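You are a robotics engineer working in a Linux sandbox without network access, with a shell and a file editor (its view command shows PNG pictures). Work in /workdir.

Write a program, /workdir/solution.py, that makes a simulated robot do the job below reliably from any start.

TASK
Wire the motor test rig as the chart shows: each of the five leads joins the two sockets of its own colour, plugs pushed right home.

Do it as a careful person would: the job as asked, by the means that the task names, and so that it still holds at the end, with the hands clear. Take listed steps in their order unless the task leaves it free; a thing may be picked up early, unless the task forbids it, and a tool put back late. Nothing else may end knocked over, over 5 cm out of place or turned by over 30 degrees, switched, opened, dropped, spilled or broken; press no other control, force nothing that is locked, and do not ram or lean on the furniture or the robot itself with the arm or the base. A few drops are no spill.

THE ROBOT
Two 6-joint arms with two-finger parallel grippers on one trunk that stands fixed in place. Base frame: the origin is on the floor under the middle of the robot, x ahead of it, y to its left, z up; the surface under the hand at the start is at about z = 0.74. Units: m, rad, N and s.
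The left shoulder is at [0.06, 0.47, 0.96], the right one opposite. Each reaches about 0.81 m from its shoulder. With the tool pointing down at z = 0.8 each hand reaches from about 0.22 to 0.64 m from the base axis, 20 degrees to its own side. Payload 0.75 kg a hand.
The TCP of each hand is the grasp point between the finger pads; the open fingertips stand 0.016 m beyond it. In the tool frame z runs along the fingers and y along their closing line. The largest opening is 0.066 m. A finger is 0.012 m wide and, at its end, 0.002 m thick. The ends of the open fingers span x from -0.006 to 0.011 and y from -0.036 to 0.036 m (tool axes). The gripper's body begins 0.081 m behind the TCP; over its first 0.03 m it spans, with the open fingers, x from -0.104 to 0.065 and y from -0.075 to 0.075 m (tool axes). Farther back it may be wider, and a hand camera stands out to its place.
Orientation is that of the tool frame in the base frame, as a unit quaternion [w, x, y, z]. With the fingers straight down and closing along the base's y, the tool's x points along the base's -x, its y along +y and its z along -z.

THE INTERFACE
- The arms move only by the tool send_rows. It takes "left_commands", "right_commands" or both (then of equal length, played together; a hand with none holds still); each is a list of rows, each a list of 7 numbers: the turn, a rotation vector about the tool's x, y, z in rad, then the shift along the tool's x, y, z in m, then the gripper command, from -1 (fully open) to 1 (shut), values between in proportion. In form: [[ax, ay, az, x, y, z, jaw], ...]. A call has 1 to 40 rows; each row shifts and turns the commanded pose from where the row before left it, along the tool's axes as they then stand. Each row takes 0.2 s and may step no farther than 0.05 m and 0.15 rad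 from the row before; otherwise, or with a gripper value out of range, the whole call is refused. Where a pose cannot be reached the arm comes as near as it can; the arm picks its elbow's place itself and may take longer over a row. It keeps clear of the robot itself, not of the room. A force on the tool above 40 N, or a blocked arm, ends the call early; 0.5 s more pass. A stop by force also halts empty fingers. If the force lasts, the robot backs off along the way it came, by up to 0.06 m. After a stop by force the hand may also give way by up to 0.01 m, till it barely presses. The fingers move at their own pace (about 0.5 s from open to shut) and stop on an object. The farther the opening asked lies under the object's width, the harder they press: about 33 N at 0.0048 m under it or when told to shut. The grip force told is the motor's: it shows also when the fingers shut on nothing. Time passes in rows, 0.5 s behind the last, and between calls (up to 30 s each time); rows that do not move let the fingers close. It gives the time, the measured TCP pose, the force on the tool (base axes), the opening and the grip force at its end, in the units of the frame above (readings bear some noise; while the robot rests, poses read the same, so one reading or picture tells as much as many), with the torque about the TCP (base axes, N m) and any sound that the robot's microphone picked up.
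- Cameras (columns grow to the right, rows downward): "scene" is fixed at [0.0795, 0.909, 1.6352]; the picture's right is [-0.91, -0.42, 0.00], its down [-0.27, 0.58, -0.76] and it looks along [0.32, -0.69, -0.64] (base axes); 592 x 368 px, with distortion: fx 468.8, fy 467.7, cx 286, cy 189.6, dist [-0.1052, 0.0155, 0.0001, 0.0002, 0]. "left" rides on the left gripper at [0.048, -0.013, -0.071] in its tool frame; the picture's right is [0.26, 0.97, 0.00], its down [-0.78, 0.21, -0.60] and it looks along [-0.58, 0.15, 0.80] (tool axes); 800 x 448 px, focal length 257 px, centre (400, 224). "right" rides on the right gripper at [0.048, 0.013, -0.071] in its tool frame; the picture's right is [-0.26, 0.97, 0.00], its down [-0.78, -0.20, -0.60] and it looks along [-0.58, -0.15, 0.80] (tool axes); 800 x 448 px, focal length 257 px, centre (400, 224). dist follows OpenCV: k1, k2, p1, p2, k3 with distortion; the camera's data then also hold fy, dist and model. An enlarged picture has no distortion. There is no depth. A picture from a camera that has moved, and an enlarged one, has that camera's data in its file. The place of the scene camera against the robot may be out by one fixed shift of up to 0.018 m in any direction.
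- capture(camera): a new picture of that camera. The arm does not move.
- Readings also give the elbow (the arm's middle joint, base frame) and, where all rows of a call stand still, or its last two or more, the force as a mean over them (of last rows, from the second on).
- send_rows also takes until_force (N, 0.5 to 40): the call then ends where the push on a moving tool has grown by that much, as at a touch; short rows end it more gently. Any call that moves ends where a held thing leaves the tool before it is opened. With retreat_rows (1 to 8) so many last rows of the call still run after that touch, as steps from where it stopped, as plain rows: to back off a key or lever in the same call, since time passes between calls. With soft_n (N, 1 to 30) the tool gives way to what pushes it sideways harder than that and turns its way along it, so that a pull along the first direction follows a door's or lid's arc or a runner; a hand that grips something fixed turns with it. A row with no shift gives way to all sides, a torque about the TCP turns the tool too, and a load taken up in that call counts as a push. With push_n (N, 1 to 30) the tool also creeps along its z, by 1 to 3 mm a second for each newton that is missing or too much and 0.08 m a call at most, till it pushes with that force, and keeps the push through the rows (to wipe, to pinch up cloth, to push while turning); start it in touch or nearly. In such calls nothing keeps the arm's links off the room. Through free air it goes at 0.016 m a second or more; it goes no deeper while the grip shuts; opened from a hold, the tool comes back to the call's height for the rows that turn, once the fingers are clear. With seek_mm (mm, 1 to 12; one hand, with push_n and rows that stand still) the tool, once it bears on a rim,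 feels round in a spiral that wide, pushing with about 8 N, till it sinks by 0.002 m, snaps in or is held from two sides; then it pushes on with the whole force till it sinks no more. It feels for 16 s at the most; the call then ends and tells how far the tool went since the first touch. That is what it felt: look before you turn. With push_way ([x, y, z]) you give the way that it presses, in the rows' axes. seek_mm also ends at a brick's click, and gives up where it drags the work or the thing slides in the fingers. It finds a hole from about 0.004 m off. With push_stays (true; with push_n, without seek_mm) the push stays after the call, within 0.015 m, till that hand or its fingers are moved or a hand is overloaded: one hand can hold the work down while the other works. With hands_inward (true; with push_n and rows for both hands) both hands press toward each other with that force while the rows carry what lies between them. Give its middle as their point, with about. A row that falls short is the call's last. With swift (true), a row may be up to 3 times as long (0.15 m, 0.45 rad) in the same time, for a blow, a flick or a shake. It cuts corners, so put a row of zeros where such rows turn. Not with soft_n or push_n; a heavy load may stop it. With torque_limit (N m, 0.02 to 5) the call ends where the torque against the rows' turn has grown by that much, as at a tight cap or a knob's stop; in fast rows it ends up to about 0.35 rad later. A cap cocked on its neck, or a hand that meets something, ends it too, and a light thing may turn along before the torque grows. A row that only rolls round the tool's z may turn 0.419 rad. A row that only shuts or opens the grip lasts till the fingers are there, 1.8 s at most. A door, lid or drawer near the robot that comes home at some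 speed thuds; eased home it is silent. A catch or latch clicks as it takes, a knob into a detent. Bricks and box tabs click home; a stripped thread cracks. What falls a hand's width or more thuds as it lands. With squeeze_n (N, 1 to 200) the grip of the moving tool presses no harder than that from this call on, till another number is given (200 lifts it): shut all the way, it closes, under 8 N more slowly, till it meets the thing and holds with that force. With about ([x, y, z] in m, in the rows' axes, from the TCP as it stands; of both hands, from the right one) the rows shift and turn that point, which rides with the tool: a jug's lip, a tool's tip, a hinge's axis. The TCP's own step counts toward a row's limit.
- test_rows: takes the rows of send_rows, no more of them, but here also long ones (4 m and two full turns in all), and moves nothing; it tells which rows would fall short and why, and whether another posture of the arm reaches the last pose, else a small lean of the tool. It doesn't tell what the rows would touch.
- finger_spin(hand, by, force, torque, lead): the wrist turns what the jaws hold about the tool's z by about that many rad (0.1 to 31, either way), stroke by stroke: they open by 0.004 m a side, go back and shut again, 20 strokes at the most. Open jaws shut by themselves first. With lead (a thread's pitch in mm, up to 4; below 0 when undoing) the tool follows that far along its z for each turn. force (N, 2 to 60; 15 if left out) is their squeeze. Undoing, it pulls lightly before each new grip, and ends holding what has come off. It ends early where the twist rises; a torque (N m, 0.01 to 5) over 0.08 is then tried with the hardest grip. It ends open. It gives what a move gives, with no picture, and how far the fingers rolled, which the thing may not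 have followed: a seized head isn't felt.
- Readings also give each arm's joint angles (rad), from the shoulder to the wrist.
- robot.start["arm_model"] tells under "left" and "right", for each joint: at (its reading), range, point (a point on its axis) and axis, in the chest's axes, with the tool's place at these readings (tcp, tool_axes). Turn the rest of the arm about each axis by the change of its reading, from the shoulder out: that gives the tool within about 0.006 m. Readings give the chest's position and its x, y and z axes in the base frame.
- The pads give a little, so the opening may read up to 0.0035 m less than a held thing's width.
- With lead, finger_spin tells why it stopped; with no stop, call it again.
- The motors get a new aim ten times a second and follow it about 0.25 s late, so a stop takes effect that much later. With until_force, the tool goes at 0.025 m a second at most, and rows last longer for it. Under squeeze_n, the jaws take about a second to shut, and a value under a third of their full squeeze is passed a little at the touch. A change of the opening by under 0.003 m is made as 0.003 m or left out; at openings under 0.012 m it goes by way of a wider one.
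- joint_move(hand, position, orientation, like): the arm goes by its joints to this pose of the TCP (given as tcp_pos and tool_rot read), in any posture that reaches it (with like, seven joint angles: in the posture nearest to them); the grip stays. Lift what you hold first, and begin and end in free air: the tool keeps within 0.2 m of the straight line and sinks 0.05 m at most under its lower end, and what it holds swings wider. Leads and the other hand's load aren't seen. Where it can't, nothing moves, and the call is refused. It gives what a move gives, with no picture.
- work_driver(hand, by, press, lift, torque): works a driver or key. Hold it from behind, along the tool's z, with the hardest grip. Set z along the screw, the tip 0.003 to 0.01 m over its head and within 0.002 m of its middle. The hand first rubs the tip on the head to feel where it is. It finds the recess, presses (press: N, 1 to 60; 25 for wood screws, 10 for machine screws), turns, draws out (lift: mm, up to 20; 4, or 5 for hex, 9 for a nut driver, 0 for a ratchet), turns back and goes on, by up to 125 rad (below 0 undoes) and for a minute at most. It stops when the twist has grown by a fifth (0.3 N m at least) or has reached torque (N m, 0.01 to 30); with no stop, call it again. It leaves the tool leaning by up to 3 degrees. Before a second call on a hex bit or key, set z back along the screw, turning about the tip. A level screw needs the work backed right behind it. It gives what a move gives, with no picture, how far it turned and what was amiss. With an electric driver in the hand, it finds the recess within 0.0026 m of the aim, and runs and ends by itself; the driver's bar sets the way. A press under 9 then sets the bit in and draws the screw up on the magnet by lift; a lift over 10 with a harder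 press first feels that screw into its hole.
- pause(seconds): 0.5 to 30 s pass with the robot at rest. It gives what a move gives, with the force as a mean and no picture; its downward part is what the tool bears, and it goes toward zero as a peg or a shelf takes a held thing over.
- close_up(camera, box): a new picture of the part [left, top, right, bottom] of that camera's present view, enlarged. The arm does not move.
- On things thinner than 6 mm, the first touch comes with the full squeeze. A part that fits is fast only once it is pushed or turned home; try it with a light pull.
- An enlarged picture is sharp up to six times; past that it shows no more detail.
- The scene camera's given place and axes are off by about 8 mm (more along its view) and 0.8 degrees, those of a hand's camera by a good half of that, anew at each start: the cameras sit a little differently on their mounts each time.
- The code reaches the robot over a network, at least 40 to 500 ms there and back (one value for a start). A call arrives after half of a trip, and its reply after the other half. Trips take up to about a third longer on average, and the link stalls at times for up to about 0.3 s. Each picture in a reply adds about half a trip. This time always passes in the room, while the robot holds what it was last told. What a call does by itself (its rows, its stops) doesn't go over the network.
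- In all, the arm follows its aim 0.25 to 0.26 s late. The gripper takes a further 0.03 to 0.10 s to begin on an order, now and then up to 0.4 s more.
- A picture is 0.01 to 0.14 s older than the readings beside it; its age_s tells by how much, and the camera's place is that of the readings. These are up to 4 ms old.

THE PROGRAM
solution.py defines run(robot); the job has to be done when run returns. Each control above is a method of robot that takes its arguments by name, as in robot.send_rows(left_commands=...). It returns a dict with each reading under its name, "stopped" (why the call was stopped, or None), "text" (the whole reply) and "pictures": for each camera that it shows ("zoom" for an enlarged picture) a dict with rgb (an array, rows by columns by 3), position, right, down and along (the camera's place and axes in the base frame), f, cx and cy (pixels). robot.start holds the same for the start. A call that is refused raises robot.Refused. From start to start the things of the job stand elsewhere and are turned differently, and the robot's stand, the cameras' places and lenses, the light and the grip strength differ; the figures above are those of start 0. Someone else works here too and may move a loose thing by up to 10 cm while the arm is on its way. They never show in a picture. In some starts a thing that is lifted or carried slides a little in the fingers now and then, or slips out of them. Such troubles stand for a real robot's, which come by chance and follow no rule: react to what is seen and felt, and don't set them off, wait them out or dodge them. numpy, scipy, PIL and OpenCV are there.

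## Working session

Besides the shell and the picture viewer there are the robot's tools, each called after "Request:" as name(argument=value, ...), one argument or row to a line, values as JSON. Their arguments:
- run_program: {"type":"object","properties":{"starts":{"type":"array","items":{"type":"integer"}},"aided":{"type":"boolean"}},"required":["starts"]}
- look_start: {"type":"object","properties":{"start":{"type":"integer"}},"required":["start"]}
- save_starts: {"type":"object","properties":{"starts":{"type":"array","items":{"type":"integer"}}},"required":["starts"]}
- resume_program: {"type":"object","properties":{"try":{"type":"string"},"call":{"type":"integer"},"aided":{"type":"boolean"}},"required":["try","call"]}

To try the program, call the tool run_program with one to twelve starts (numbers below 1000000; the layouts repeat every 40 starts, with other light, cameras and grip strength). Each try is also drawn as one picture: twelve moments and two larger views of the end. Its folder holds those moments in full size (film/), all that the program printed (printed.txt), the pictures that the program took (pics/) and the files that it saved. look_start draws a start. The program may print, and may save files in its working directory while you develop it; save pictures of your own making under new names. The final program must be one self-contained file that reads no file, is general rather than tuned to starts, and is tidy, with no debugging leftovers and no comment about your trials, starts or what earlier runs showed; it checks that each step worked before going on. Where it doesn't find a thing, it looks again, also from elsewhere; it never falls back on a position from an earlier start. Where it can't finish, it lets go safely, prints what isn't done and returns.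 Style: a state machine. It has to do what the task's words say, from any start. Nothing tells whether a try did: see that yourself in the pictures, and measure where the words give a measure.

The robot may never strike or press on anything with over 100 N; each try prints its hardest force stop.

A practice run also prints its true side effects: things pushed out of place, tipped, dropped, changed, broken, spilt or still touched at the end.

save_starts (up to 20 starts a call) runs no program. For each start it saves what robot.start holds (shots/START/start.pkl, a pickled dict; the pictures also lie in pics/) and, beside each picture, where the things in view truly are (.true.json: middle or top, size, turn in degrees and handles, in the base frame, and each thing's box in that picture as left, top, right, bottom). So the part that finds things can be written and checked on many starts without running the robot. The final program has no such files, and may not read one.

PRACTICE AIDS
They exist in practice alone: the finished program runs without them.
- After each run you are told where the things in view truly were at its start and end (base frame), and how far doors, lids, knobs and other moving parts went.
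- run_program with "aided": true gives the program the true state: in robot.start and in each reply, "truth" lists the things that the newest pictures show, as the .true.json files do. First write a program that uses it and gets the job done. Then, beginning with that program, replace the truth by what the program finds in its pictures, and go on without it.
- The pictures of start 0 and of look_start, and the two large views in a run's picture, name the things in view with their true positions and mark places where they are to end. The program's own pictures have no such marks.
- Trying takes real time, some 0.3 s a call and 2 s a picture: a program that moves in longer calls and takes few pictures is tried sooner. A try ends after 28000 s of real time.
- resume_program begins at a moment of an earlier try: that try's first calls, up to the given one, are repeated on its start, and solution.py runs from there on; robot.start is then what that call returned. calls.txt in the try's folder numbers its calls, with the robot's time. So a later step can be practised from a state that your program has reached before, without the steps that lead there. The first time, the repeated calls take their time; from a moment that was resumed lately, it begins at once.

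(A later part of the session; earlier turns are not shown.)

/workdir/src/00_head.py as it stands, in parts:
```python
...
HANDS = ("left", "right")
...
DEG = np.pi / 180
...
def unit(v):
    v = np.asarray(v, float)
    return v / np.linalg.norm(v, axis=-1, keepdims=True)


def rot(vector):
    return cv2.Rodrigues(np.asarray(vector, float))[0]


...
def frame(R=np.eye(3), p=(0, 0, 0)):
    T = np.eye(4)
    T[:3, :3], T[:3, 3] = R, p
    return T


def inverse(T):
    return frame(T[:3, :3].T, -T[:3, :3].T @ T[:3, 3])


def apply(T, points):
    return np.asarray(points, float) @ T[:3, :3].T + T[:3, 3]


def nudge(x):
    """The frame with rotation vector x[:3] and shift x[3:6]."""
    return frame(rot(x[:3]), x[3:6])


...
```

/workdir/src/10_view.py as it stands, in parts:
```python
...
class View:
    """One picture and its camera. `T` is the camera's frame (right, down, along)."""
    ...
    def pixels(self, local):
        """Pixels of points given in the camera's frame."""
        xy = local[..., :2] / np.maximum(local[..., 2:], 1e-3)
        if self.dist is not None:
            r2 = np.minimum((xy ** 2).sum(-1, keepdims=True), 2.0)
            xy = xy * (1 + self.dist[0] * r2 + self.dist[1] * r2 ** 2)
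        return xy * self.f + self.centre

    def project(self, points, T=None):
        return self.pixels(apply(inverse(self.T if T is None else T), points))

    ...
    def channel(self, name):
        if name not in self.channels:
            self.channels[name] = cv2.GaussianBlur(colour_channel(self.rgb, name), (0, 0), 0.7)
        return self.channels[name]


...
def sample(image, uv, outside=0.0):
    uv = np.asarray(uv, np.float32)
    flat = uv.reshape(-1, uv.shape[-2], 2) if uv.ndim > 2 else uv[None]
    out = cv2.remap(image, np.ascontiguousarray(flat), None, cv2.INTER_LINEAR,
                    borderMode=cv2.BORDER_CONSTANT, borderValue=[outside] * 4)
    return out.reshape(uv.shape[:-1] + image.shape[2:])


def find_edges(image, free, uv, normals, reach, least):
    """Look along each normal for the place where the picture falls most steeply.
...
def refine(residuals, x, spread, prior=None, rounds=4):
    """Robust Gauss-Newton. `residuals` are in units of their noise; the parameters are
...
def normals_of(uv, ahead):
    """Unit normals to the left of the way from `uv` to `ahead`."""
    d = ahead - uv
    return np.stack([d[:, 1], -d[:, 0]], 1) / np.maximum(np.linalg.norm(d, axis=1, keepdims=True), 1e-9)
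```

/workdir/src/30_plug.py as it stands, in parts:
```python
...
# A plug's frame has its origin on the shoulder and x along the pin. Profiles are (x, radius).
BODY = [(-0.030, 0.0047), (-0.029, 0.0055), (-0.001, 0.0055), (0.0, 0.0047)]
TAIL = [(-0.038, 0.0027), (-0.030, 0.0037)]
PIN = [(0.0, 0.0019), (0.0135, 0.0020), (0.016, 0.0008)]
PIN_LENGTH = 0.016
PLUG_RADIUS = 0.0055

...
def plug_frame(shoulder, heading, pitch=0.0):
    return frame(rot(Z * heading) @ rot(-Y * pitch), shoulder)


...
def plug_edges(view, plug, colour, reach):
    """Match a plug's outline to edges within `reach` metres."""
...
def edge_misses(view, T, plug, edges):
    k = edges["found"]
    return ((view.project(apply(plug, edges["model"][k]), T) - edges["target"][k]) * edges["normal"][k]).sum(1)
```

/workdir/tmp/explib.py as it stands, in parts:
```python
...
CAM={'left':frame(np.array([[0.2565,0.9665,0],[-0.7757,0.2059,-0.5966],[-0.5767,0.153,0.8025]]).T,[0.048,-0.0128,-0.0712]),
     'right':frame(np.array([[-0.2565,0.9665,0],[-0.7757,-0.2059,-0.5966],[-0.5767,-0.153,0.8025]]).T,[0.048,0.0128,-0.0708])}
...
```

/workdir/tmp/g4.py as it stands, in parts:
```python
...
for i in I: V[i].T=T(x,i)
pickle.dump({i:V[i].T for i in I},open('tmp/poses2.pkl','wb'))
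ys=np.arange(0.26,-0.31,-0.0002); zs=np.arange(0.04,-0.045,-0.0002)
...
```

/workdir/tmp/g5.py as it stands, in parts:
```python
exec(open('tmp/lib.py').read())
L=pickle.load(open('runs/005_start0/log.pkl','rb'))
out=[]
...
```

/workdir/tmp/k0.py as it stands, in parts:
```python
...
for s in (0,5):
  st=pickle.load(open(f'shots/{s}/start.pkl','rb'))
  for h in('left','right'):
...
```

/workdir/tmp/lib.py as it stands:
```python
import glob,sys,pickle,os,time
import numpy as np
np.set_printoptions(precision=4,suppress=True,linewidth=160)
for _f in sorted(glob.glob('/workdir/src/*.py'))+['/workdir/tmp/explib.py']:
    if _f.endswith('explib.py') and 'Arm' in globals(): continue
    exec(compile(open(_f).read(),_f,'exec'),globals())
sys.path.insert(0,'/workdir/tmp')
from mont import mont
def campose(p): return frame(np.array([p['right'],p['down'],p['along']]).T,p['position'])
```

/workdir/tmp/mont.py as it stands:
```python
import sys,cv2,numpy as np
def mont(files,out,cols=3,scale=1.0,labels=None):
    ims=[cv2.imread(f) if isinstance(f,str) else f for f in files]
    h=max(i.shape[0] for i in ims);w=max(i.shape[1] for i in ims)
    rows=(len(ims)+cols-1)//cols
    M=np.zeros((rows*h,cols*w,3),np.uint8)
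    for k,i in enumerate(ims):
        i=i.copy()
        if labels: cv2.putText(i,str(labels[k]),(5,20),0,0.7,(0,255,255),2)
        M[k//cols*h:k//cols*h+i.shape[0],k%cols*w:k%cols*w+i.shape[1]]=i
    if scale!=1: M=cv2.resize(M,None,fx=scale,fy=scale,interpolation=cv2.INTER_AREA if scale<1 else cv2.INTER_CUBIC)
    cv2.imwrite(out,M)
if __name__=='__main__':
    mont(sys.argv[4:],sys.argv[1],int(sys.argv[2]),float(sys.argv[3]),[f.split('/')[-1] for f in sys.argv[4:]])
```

View /workdir/tmp/a.png

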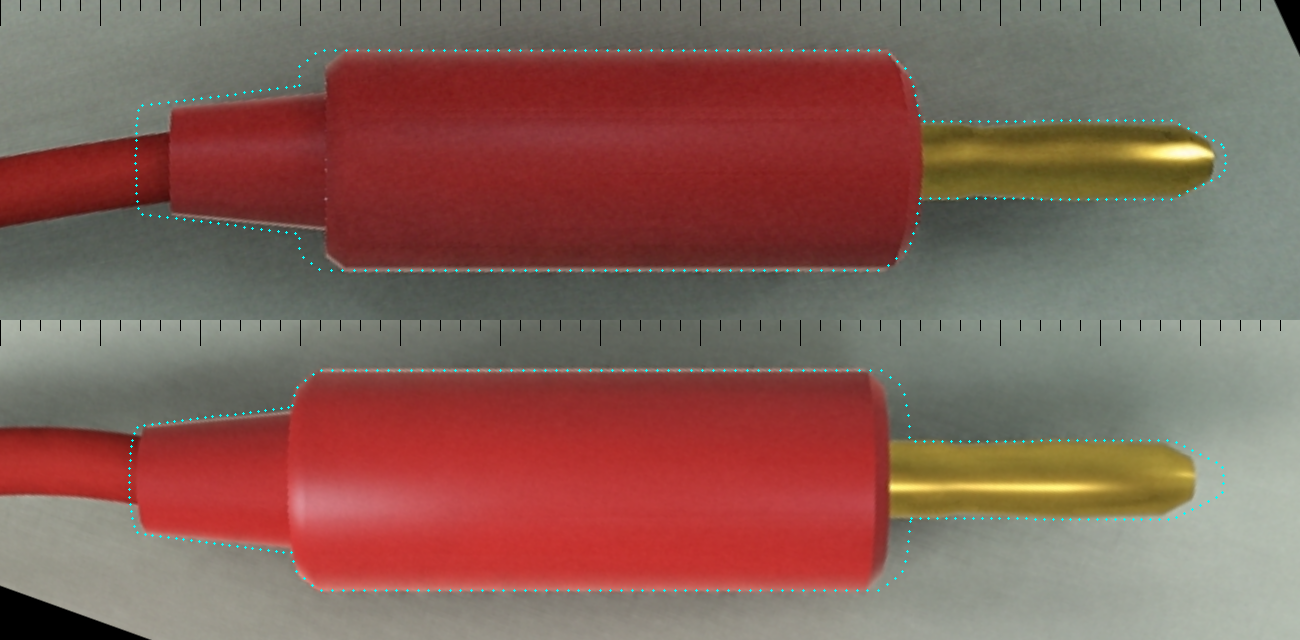

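```bash
cd /workdir; python3 - <<'E'
import re
s=open('src/30_plug.py').read()
s=s.replace("BODY = [(-0.030, 0.0047), (-0.029, 0.0055), (-0.001, 0.0055), (0.0, 0.0047)]","BODY = [(-0.030, 0.0049), (-0.029, 0.0057), (-0.001, 0.0057), (0.0, 0.0049)]")
s=s.replace("TAIL = [(-0.038, 0.0027), (-0.030, 0.0037)]","TAIL = [(-0.038, 0.0027), (-0.030, 0.0036)]")
s=s.replace("PIN = [(0.0, 0.0019), (0.0135, 0.0020), (0.016, 0.0008)]","PIN = [(0.0, 0.0019), (0.014, 0.0019), (0.016, 0.0008)]").replace("PLUG_RADIUS = 0.0055","PLUG_RADIUS = 0.0057")
open('src/30_plug.py','w').write(s)
E
cat > tmp/g6.py <<'E'
exec(open('tmp/lib.py').read())
import json
L=pickle.load(open('runs/005_start0/log.pkl','rb')); PS=pickle.load(open('tmp/poses2.pkl','rb'))
RIG0=frame(np.eye(3),[0.542,0.06,0.78])
th=json.load(open('shots/0/pics/000_scene.true.json'))['things']
PL=[]
for t in th:
    if 'lead' in t['name']: ends=np.array(t['corners'][:2]); k=0
    if 'plug' in t['name']:
        c=np.array(t['centre']); d=c-ends[k]; k+=1; PL.append((t['name'].split()[0],c,np.arctan2(d[1],d[0])))
I=[i for i in PS]; V={i:View(L[i]) for i in I}
G=[i for i in I if L[i]['box'] is None]; grp={i:(i if i in G else i-1) for i in I}
ang=np.linspace(0,2*np.pi,24,endpoint=False)
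y0=np.array([.2,.16,.08,.04,0,-.04,-.08,-.1648,-.2048,-.2448])
P0=np.array([[0,y+0.00935*np.cos(a),0.00935*np.sin(a)] for y in y0 for a in ang]); N=np.array([[0,np.cos(a),np.sin(a)] for y in y0 for a in ang])
S0=1.05; R1=frame(np.eye(3),[0.551,0.064,0.776])
for i in G:
    t=inverse(RIG0)@PS[i]; t[:3,3]*=S0; PS[i]=R1@t
def model(x): return apply(R1@frame(rot(Z*x[4]),x[1:4]),P0*(S0+x[0]))
def plug(x,k):
    c,p,h=PL[k]; u=x[5+3*k:8+3*k]; return plug_frame([p[0]+u[0],p[1]+u[1],0.7455],h+u[2])@frame(p=[0.011,0,0])
def edges(v,P,N,reach):
    uv=v.project(P); tang=np.cross(X,N); n=normals_of(uv,v.project(P+1e-4*tang)); n*=np.sign(((v.project(P+1e-4*N)-uv)*n).sum(1))[:,None]
    o,ok,_=find_edges(-v.channel('white'),v.free,uv,n,reach,0.08); return uv+n*o[:,None],n,ok
G=[0,1,2,27,28,29,32,38]; I=G
x=np.zeros(35+6*len(G)); T=lambda x,i:PS[grp[i]]@nudge(x[35+6*G.index(grp[i]):][:6])
for it,reach in enumerate((.008,.006,.004,.003,.002,.0015,.001)):
    E={};EP={}
    for i in I:
        V[i].T=T(x,i); E[i]=edges(V[i],model(x),N,3)
        for k in range(10):
            u=V[i].project(plug(x,k)[:3,3])
            if 20<u[0]<780 and 10<u[1]<130:
                e=plug_edges(V[i],plug(x,k),PL[k][0],reach); e['found']&=e['part']==0; EP[i,k]=e
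    def res(x):
        P=model(x); Ts={i:T(x,i) for i in I}; pl=[plug(x,k) for k in range(10)]
        return np.concatenate([((V[i].project(P[E[i][2]],Ts[i])-E[i][0][E[i][2]])*E[i][1][E[i][2]]).sum(1)/0.3 for i in I]+[edge_misses(V[i],Ts[i],pl[k],e)/max(.3,reach*200) for (i,k),e in EP.items()])
    x,C=refine(res,x,[.05,.01,.01,.01,.05]+[.0004,.0004,.03]*10+([.05]*3+[.02]*3)*len(G),rounds=2)
    print('pitch',(S0+x[0])*40,R1[:3,3]+x[1:4],x[4]/DEG,np.median(abs(res(x))),len(EP))
print(np.round(x[5:35].reshape(-1,3)*1000,1).T)
E
time python3 tmp/g6.py
```

```text
pitch 41.33021474385117 [0.5475 0.0648 0.7737] 0.180848896794237 0.33125108578599805 36
pitch 41.129436347513405 [0.5465 0.0652 0.7745] 0.17072850759976785 0.36099148489271343 36
pitch 41.13514332223143 [0.5462 0.0653 0.7755] 0.14617049808610705 0.4468081790696248 36
pitch 41.19382425454332 [0.5462 0.0653 0.7762] 0.12341616212535658 0.5223362791277807 36
pitch 41.333888603331204 [0.5465 0.0654 0.7769] 0.10227614192395117 0.6213778232678183 36
pitch 41.46332273677786 [0.5469 0.0655 0.7773] 0.09035531529484143 0.6858485042649485 36
pitch 41.467114707417004 [0.5469 0.0655 0.7773] 0.0889065756481724 0.6841677060322252 36
[[ -1.4   0.   -0.4  -0.5   0.7   0.3  -0.    0.7   0.1   0.6]
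 [  1.2   0.    1.8  -1.7   0.3  -3.4   2.   -0.5   1.7  -1.4]
 [ 11.7   0.   -0.2  -6.3 -20.2  12.1   2.9   0.6 -14.3 -17.2]]
real	0m5.085s
user	0m4.579s
sys	0m0.440s
```

```bash
cd /workdir; python3 -c "
import sys,pickle,cv2,numpy as np;sys.path.insert(0,'tmp')
from mont import mont
L=pickle.load(open('runs/005_start0/log.pkl','rb'))
I=[17,19,21,23,44,48]
print([L[i]['r'][L[i]['cam']+'_gripper_width'] for i in I])
mont([((L[i]['rgb'][...,::-1]/255.)**0.6*255).astype(np.uint8) for i in I],'tmp/a.png',2,1,I)
"
```

```text
[0.0659, 0.033, 0.016, 0.0, 0.0659, 0.017]
```

View /workdir/tmp/a.png

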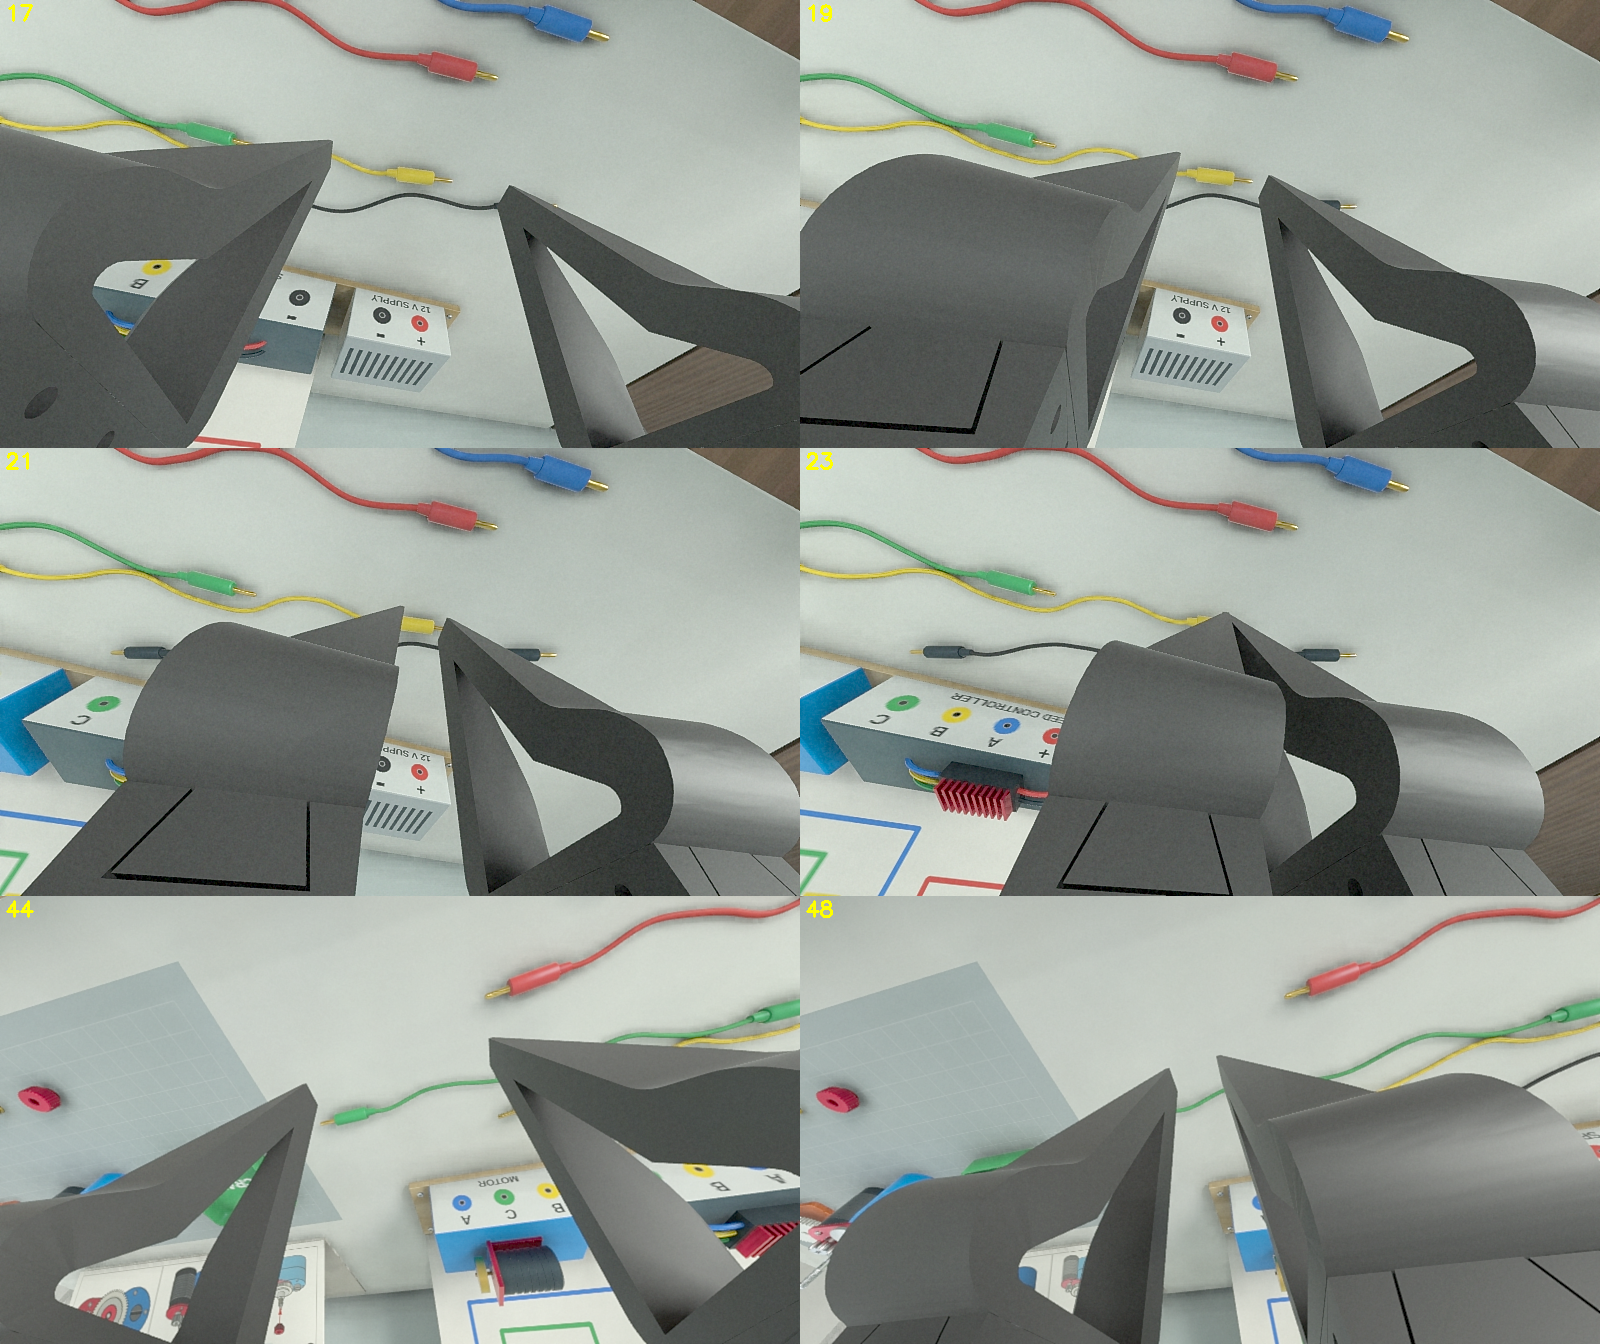

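```bash
cd /workdir; cat > tmp/g7.py <<'E'
exec(open('tmp/lib.py').read())
Z_=lambda u,v:(290+(u+.5)/3.2,100+(v+.5)/3.2)
W=[.0659,.033,.016,0]
obs={'A':[(0,-1,Z_(137,130)),(0,1,Z_(703,272)),(1,-1,Z_(290.5,168)),(1,1,Z_(573,240)),(2,-1,Z_(367,187)),(2,1,Z_(503,222))],
'Ao':[(0,-1,Z_(125,127)),(0,1,Z_(714,276)),(1,-1,Z_(279,165)),(1,1,Z_(583,243)),(2,-1,Z_(355,184)),(2,1,Z_(513,225)),(3,-1,Z_(427,204)),(3,1,Z_(446,208))],
'B':[(0,-1,Z_(130,215)),(0,1,Z_(664,337)),(1,1,Z_(538,313)),(2,1,Z_(472,297))],
'bulge_in':[(2,-1,(399,219)),(3,-1,(480,238)),(1,-1,(325,204)),(2,1,(618,266)),(3,1,(552,252)),(1,1,(675,279))],
'bulge_out':[(1,-1,(110,155)),(2,-1,(215,175)),(3,-1,(310,193)),(2,1,(712,277)),(3,1,(655,266))],
'base_in':[(1,-1,(265,347)),(2,-1,(365,358)),(3,-1,(460,369)),(1,1,(715,403)),(2,1,(652,395)),(3,1,(582,386))],
'base_out':[(2,-1,(123,333)),(3,-1,(248,346)),(2,1,(788,410)),(3,1,(722,404))]}
K=list(obs)
def pr(T,P):
    c=apply(inverse(T),P); return c[:2]/c[2]*257+[400,224]
def res(x):
    T=frame(rot(x[3:6]),x[:3])@CAM['left']; r=[]
    for k,n in enumerate(K):
        p=x[6+3*k:9+3*k]
        for w,s,uv in obs[n]: r+=list((pr(T,[p[0],s*(W[w]/2+p[1]),p[2]])-uv)/(0.3 if k<3 else 3))
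    r+=[(x[6]-.006)/1e-5,(x[8]-.016)/1e-5]+list(x[3:6]/.005)
    return np.array(r)
x0=np.r_[np.zeros(6),np.tile([.006,0,0],len(K))]
s=least_squares(res,x0); print(s.x[:3]*1000,s.x[3:6]/DEG,np.abs(s.fun).max())
for k,n in enumerate(K): print(n,s.x[6+3*k:9+3*k]*1000)
T=frame(rot(s.x[3:6]),s.x[:3])@CAM['left']
def ray(uv): return T[:3,:3]@np.array([(uv[0]-400)/257,(uv[1]-224)/257,1])
def onplane(uv,y): d=ray(uv); return (T[:3,3]+d*(y-T[1,3])/d[1])*1000
print('far finger inner face')
for uv in[(565,448),(530,320),(660,280),(650,331),(773,378),(598,446),(523,227)]: print(uv,onplane(uv,.0659/2))
for uv in[(503,448),(590,268),(675,279),(720,310),(736,350),(715,403)]: print(uv,onplane(uv,.033/2))
# outer slanted edge: intersect planes from near finger silhouettes
Ao=s.x[9:12]; ns=[]
for w,sg,a,b in[(0,-1,Z_(125,127),Z_(0,133)),(0,-1,Z_(125,127),(110,153)),(1,-1,Z_(279,165),(245,177)),(2,-1,Z_(355,184),(293,187)),(3,-1,Z_(427,204),(365,200)),(0,1,Z_(714,276),(715,289)),(1,1,Z_(583,243),(670,276)),(2,1,Z_(513,225),(625,265)),(3,1,Z_(446,208),(560,252))]:
    n=unit(np.cross(ray(a),ray(b))); ns.append(n*[1,sg,1])
u,sv,vt=np.linalg.svd(np.array(ns)); print('outer edge dir',vt[-1],sv,np.array(ns)@vt[-1])
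E
python3 tmp/g7.py
```

```text
[-8.3358 -5.6746  1.5445] [0.3844 0.     0.3107] 6.809189931771736
A [ 6.     -0.1414 16.    ]
Ao [ 6.0504  1.0955 15.7346]
B [-3.7252 -0.3318 15.8726]
bulge_in [ 24.3184   5.244  -47.5345]
bulge_out [ 22.9742  25.8244 -44.3252]
base_in [ 17.207    6.7375 -58.8124]
base_out [ 17.0166  25.0883 -58.9278]
far finger inner face
(565, 448) [-18.8977  32.95   -54.2473]
(530, 320) [-13.0715  32.95   -28.0687]
(660, 280) [ 18.3639  32.95   -40.2255]
(650, 331) [ 11.3295  32.95   -45.426 ]
(773, 378) [ 19.1738  32.95   -55.9116]
(598, 446) [-10.3438  32.95   -55.7676]
(523, 227) [ 0.9901 32.95   -3.3047]
(503, 448) [-15.7788  16.5    -55.9172]
(590, 268) [ 19.6638  16.5    -42.7247]
(675, 279) [ 26.45    16.5    -50.6355]
(720, 310) [ 27.0693  16.5    -54.9576]
(736, 350) [ 25.4572  16.5    -57.9507]
(715, 403) [ 20.9044  16.5    -60.5208]
outer edge dir [ 0.1956  0.3385 -0.9204] [2.9494 0.5474 0.0371] [-0.0053  0.0008 -0.0031 -0.0163  0.0074 -0.0175  0.012   0.0101 -0.0216]
```

```bash
cd /workdir; cat > tmp/g8.py <<'E'
exec(open('tmp/lib.py').read())
L=pickle.load(open('runs/005_start0/log.pkl','rb'))
def lines(g):
    # returns points and second points along the edges of the +y finger
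    A=np.array([.006,g[0],.016]); B=np.array([-.0037+g[1],g[0],.016+g[8]]); Ao=np.array([.006,.0011+g[2],.016+g[7]])
    d1=np.array([.2125+g[3],.368+g[4],-1]); d2=np.array([-.215+g[5],g[6],-1])
    P=[];Q=[]
    for a,b,n in((Ao+d1*.028,Ao+d1*.001,20),(A-X*.0007,B+X*.0007,10),(B+d2*.001,B+d2*.04,20)):
        t=np.linspace(0,1,n)[:,None]; P.append(a+(b-a)*t); Q.append(a+(b-a)*(t+.001))
    return np.vstack(P),np.vstack(Q)
def both(g,w):
    P,Q=lines(g); s=np.array([0,w/2,0]); m=np.array([1,-1,1])
    return np.vstack([P+s,(P+s)*m]),np.vstack([Q+s,(2*P-Q+s)*m])
items=[]
for s in range(30):
    st=pickle.load(open(f'shots/{s}/start.pkl','rb'))
    for h in HANDS: items.append([View(st['pictures'][h]),h,st[h+'_gripper_width'],(s,h)])
for i in(17,18,19,20,44,45,46,47): items.append([View(L[i]),L[i]['cam'],L[i]['r'][L[i]['cam']+'_gripper_width'],(0,L[i]['cam'])])
keys=sorted({it[3] for it in items}); X0={}
g=np.zeros(9)
for v,h,w,key in items[:60]:
    P,Q=both(g,w); im=cv2.GaussianBlur(np.minimum(v.rgb.max(2),0.5),(0,0),1.5)
    uv=v.project(P,CAM[h]); n=normals_of(uv,v.project(Q,CAM[h]))
    if key==(0,'left'): print(uv[[0,25,40]],n[[0,25,40]])
    gr=np.array(list(itertools.product(np.arange(-.014,.0141,.001),repeat=3)))
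    U=v.pixels(apply(inverse(CAM[h]),P[None]-gr[:,None]))
    sc=np.sqrt(np.clip(sample(im,U+3*n,0.2)-sample(im,U-3*n,0.2),0,1)).mean(1); X0[key]=np.r_[0,0,0,gr[sc.argmax()]]
x=np.r_[g,np.concatenate([X0[k] for k in keys])]
T=lambda x,key:nudge(x[9+6*keys.index(key):][:6])@CAM[key[1]]
for reach in(5,3,2):
    E=[]
    for v,h,w,key in items:
        P,Q=both(x[:9],w); uv=v.project(P,T(x,key)); n=normals_of(uv,v.project(Q,T(x,key)))
        o,ok,_=find_edges(v.channel('black'),v.free,uv,n,reach*(v.f[0]/257)**.5,0.05)
        if w<.05: ok[70:]=False; ok[50:58]=False
        E.append((uv+n*o[:,None],n,ok))
    def res(x): 
        return np.concatenate([((v.project(both(x[:9],w)[0],T(x,key))-e)*n).sum(1)[ok]/(reach/8) for (v,h,w,key),(e,n,ok) in zip(items,E)])
    x,C=refine(res,x,[.002,.002,.002,.05,.05,.05,.05,.001,.001]+([.005]*3+[.02]*3)*len(keys),rounds=2)
    print(x[:9]*1000,np.median(abs(res(x)))*reach/8)
for h in HANDS:
    A=np.array([np.r_[x[9+6*keys.index(k):][:3]/DEG,(T(x,k)-CAM[h])[:3,3]*1000] for k in keys if k[1]==h]); print(h,A.mean(0),A.std(0),abs(A).max(0)); print(A[0])
E
time python3 tmp/g8.py
```

```text
[[552.9226 238.2219]
 [478.5805 208.9461]
 [482.4906 262.3418]] [[-0.5145  0.8575]
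 [ 0.8811  0.473 ]
 [ 0.9825 -0.186 ]]
[ 0.3524 -0.6213 -0.4252 -2.3274 -4.3445 -3.2728 -7.6167 -1.057  -1.0717] 1.3692133722150681
[  0.6132  -0.5936  -0.5687  -1.6705   0.3569   2.1524 -11.2704  -0.6372  -0.5644] 0.9375239677849232
[  0.4149  -0.3542  -0.9055   1.474   -3.41     7.4874 -17.5466  -0.3335  -0.3397] 0.6356668119621565
left [ 0.1184  0.1103 -0.0358  4.624  -8.2298  3.8614] [ 0.2147  0.4044  0.2408  9.3488  7.4686 10.2921] [ 0.6366  1.0752  0.6285 15.5499 16.2403 15.8306]
[  0.0737   0.7555  -0.2491   9.1135 -15.0245  -4.7024]
right [-0.138  -0.1094  0.0857  2.8776  6.1117  8.1411] [ 0.5977  0.3837  0.2839 10.8543  7.2739  6.8436] [ 1.4701  0.9437  0.8152 15.7911 15.0306 15.9578]
[-1.4236  0.4316  0.3237 12.7341  2.7889 11.7027]
real	0m32.200s
user	0m28.232s
sys	0m2.895s
```

```bash
cd /workdir; sed -i 's/n=normals_of/n=-normals_of/g' tmp/g8.py; time python3 tmp/g8.py
```

```text
[[552.9226 238.2219]
 [478.5805 208.9461]
 [482.4906 262.3418]] [[ 0.5145 -0.8575]
 [-0.8811 -0.473 ]
 [-0.9825  0.186 ]]
[  -0.1975    0.1443    0.5297   -3.4778   43.5626 -108.7952   76.5451    0.8827    0.0745] 0.10950406928138334
[  -0.1576    0.1153    0.7006   -5.4928   50.7704 -135.1001   94.3634    0.7666    0.0661] 0.08033327707447893
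[  -0.1558    0.0677    0.8238   -5.1507   49.6269 -136.6303   95.4177    0.4965    0.0572] 0.07226405183335596
left [-0.0828 -0.0161 -0.033  -2.6091 -0.1569  1.377 ] [0.2151 0.3084 0.2223 4.1025 2.7241 4.2707] [ 0.6324  0.9801  0.482  11.0112  6.1533 10.6667]
[-0.2881 -0.2234  0.1639 -7.5148 -6.1533  1.3703]
right [-0.0662  0.0144  0.1261 -3.4627  0.027   1.6232] [0.2749 0.2982 0.2542 3.6292 2.4674 3.6072] [ 0.6072  0.6178  0.8049 10.1286  5.2716  9.4313]
[ 0.0814  0.0282 -0.2684 -6.4281 -0.6893  2.9107]
real	0m31.536s
user	0m28.414s
sys	0m2.955s
```

```bash
cd /workdir; cat > tmp/g9.py <<'E'
exec(open('tmp/lib.py').read())
L=pickle.load(open('runs/005_start0/log.pkl','rb')); PS=pickle.load(open('tmp/poses2.pkl','rb'))
RIG=frame(np.eye(3),[0.542,0.06,0.78]); S=1.05
V={i:View(L[i]) for i in PS}
for i in V: V[i].T=PS[i]
def rect(i,ys,zs): 
    Pm=apply(RIG,np.stack([0*ys[None]+0*zs[:,None],ys[None]+0*zs[:,None],0*ys[None]+zs[:,None]],-1)/S)
    return sample(V[i].channel('white'),V[i].project(Pm),np.nan)
y0=np.array([.20007,.16017,.08,.03991,-0.00004,-.04002,-.08,-.16476,-.20485,-.24495])*S; print(y0)
out=[]
for name,k,i in(('-',2,4),('-',1,4),('+',3,4),('A',4,8),('A',9,31),('B',5,8),('B',7,31),('C',6,8),('C',8,31)):
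    ys=y0[k]+np.arange(0.008,-0.008,-0.00005); zs=np.arange(0.027,0.012,-0.00005)
    im=rect(i,ys,zs); m=(im<(np.percentile(im,80)+np.percentile(im,3))/2).astype(np.uint8)
    cs,hi=cv2.findContours(m,cv2.RETR_CCOMP,cv2.CHAIN_APPROX_NONE); o=cv2.cvtColor((im*255).astype(np.uint8),cv2.COLOR_GRAY2BGR)
    for c,hh in zip(cs,hi[0]):
        if len(c)<40: continue
        a=cv2.approxPolyDP(c,5,True)[:,0]; cv2.polylines(o,[a],True,(0,0,255))
        print(name,k,'hole' if hh[3]>=0 else '',[(round(float(ys[u]-y0[k])*1000,1),round(float(zs[v])*1000,1)) for u,v in a])
    out.append(o)
mont(out,'tmp/a.png',5,1)
# panel outlines
for i in(4,6,8,31,33,35,5,34):
    ys=np.arange(0.27,-0.32,-0.0001); zs=np.arange(0.035,-0.04,-0.0001); im=rect(i,ys,zs); r=[]
    prof=np.nanmean(im[150:250],0); d=np.abs(np.gradient(cv2.GaussianBlur(np.nan_to_num(prof)[None],(0,0),2)[0]))
    for y in(.241,.136,.114,-.114,-.141,-.288):
        k=np.where(abs(ys-y)<.004)[0]; r.append(round(ys[k[d[k].argmax()]]*1000,1) if np.isfinite(prof[k]).all() else None)
    for y in(.19,.06,-.06,-.2):
        k=np.where(abs(ys-y)<.003)[0]; prof=im[:,k].mean(1); d=np.abs(np.gradient(np.nan_to_num(prof)))
        for z in(.029,-.028):
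            k=np.where(abs(zs-z)<.003)[0]; r.append(round(zs[k[d[k].argmax()]]*1000,1) if np.isfinite(prof[k]).all() else None)
    print(i,[None if a is None else float(a) for a in r])
E
python3 tmp/g9.py 2>/dev/null
```

```text
[ 0.2101  0.1682  0.084   0.0419 -0.     -0.042  -0.084  -0.173  -0.2151 -0.2572]
- 2  [(4.0, 24.1), (3.8, 20.8), (-3.6, 21.0), (-3.4, 24.3)]
- 1  [(4.1, 24.0), (3.9, 20.9), (-3.5, 21.0), (-3.4, 24.2), (2.4, 24.3)]
+ 3  [(0.7, 24.3), (1.2, 23.8), (1.3, 21.0), (4.3, 20.8), (4.5, 19.5), (4.3, 19.1), (1.4, 19.1), (1.2, 15.9), (-0.1, 15.7), (-0.6, 16.0), (-0.7, 19.0), (-3.8, 19.1), (-4.0, 20.5), (-3.8, 20.9), (-0.8, 20.9), (-0.6, 24.1)]
A 4  [(1.6, 24.0), (4.9, 14.7), (3.2, 14.8), (2.4, 16.8), (1.8, 17.1), (-1.2, 17.1), (-2.3, 14.8), (-4.0, 14.7), (-0.8, 23.9)]
A 4 hole [(0.4, 22.3), (-0.9, 18.8), (1.6, 18.5), (1.8, 19.0)]
A 9  [(-0.7, 24.1), (1.6, 24.0), (4.7, 14.9), (3.1, 15.0), (2.4, 17.0), (1.5, 17.3), (-1.2, 17.2), (-2.4, 14.9), (-4.0, 15.0)]
A 9 hole [(0.5, 22.4), (-0.9, 19.2), (-0.6, 18.6), (1.3, 18.6), (1.7, 18.9)]
B 5  [(4.1, 24.1), (4.2, 14.7), (-1.2, 14.7), (-3.2, 15.5), (-4.0, 16.5), (-4.0, 18.1), (-3.3, 19.1), (-2.2, 19.7), (-3.5, 21.2), (-3.3, 23.0), (-2.5, 23.7), (-0.9, 24.1)]
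B 5 hole [(2.3, 18.7), (1.6, 19.0), (-1.2, 18.8), (-2.1, 18.1), (-2.1, 17.0), (-0.7, 16.1), (2.1, 16.2)]
B 5 hole [(2.3, 22.4), (-0.6, 22.7), (-1.4, 22.2), (-1.6, 21.3), (-0.8, 20.5), (2.0, 20.4), (2.3, 20.7)]
B 7  [(4.2, 24.1), (4.2, 14.9), (-1.2, 14.8), (-3.2, 15.5), (-4.0, 16.7), (-4.0, 18.2), (-3.4, 19.1), (-2.2, 19.8), (-3.4, 21.2), (-3.2, 23.1), (-1.0, 24.2)]
B 7 hole [(2.4, 18.7), (2.1, 19.1), (-1.2, 19.0), (-2.1, 18.2), (-2.1, 17.1), (-0.8, 16.2), (2.1, 16.2), (2.4, 16.5)]
B 7 hole [(-1.5, 22.1), (-1.5, 21.2), (-0.8, 20.5), (2.4, 20.7), (2.4, 22.4), (2.1, 22.8), (-0.5, 22.8)]
C 6  [(2.4, 23.9), (3.8, 22.7), (4.6, 21.2), (4.7, 18.6), (4.2, 16.8), (3.3, 15.6), (1.8, 14.8), (-0.2, 14.5), (-2.5, 15.1), (-3.8, 16.4), (-3.9, 17.3), (-2.6, 17.7), (-1.1, 16.2), (1.1, 16.1), (2.1, 16.9), (2.6, 17.7), (2.8, 20.0), (2.2, 21.9), (0.9, 22.8), (-0.9, 22.7), (-2.6, 21.4), (-3.8, 21.7), (-3.8, 22.5), (-2.9, 23.5), (-1.5, 24.2), (0.8, 24.3)]
C 8  [(1.3, 24.3), (3.3, 23.3), (4.2, 21.9), (4.6, 20.3), (4.4, 17.6), (3.6, 16.1), (2.2, 15.1), (0.6, 14.7), (-1.7, 14.9), (-3.6, 16.1), (-4.1, 17.3), (-2.8, 17.8), (-1.6, 16.4), (-0.5, 16.0), (1.5, 16.5), (2.6, 18.1), (2.6, 20.8), (1.7, 22.5), (0.3, 23.0), (-1.3, 22.8), (-2.7, 21.6), (-3.9, 21.9), (-4.0, 22.2), (-3.1, 23.5), (-2.0, 24.1)]
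4 [None, 136.5, 114.1, None, None, None, 28.9, -28.0, 28.9, -28.0, None, None, None, None]
6 [None, None, 114.1, None, None, None, None, None, 28.9, -28.0, 28.9, -28.0, None, None]
8 [None, None, None, -114.1, -141.5, None, None, None, None, None, 28.8, -28.1, None, None]
31 [None, None, None, None, -141.7, -288.1, None, None, None, None, None, None, 29.1, -28.1]
33 [None, None, None, -114.5, -141.8, None, None, None, None, None, 28.3, -28.1, 29.1, -28.1]
35 [None, None, None, -114.2, -141.7, None, None, None, None, None, 29.0, -28.1, None, None]
5 [None, 136.5, 114.2, -113.9, -141.0, -287.5, 28.8, -28.0, 29.2, -28.0, 29.0, -28.3, 29.0, -27.6]
34 [241.2, 135.9, 114.1, -114.1, -141.6, None, 29.6, -28.1, 29.2, -28.5, 29.0, -27.7, 29.1, -28.0]
```

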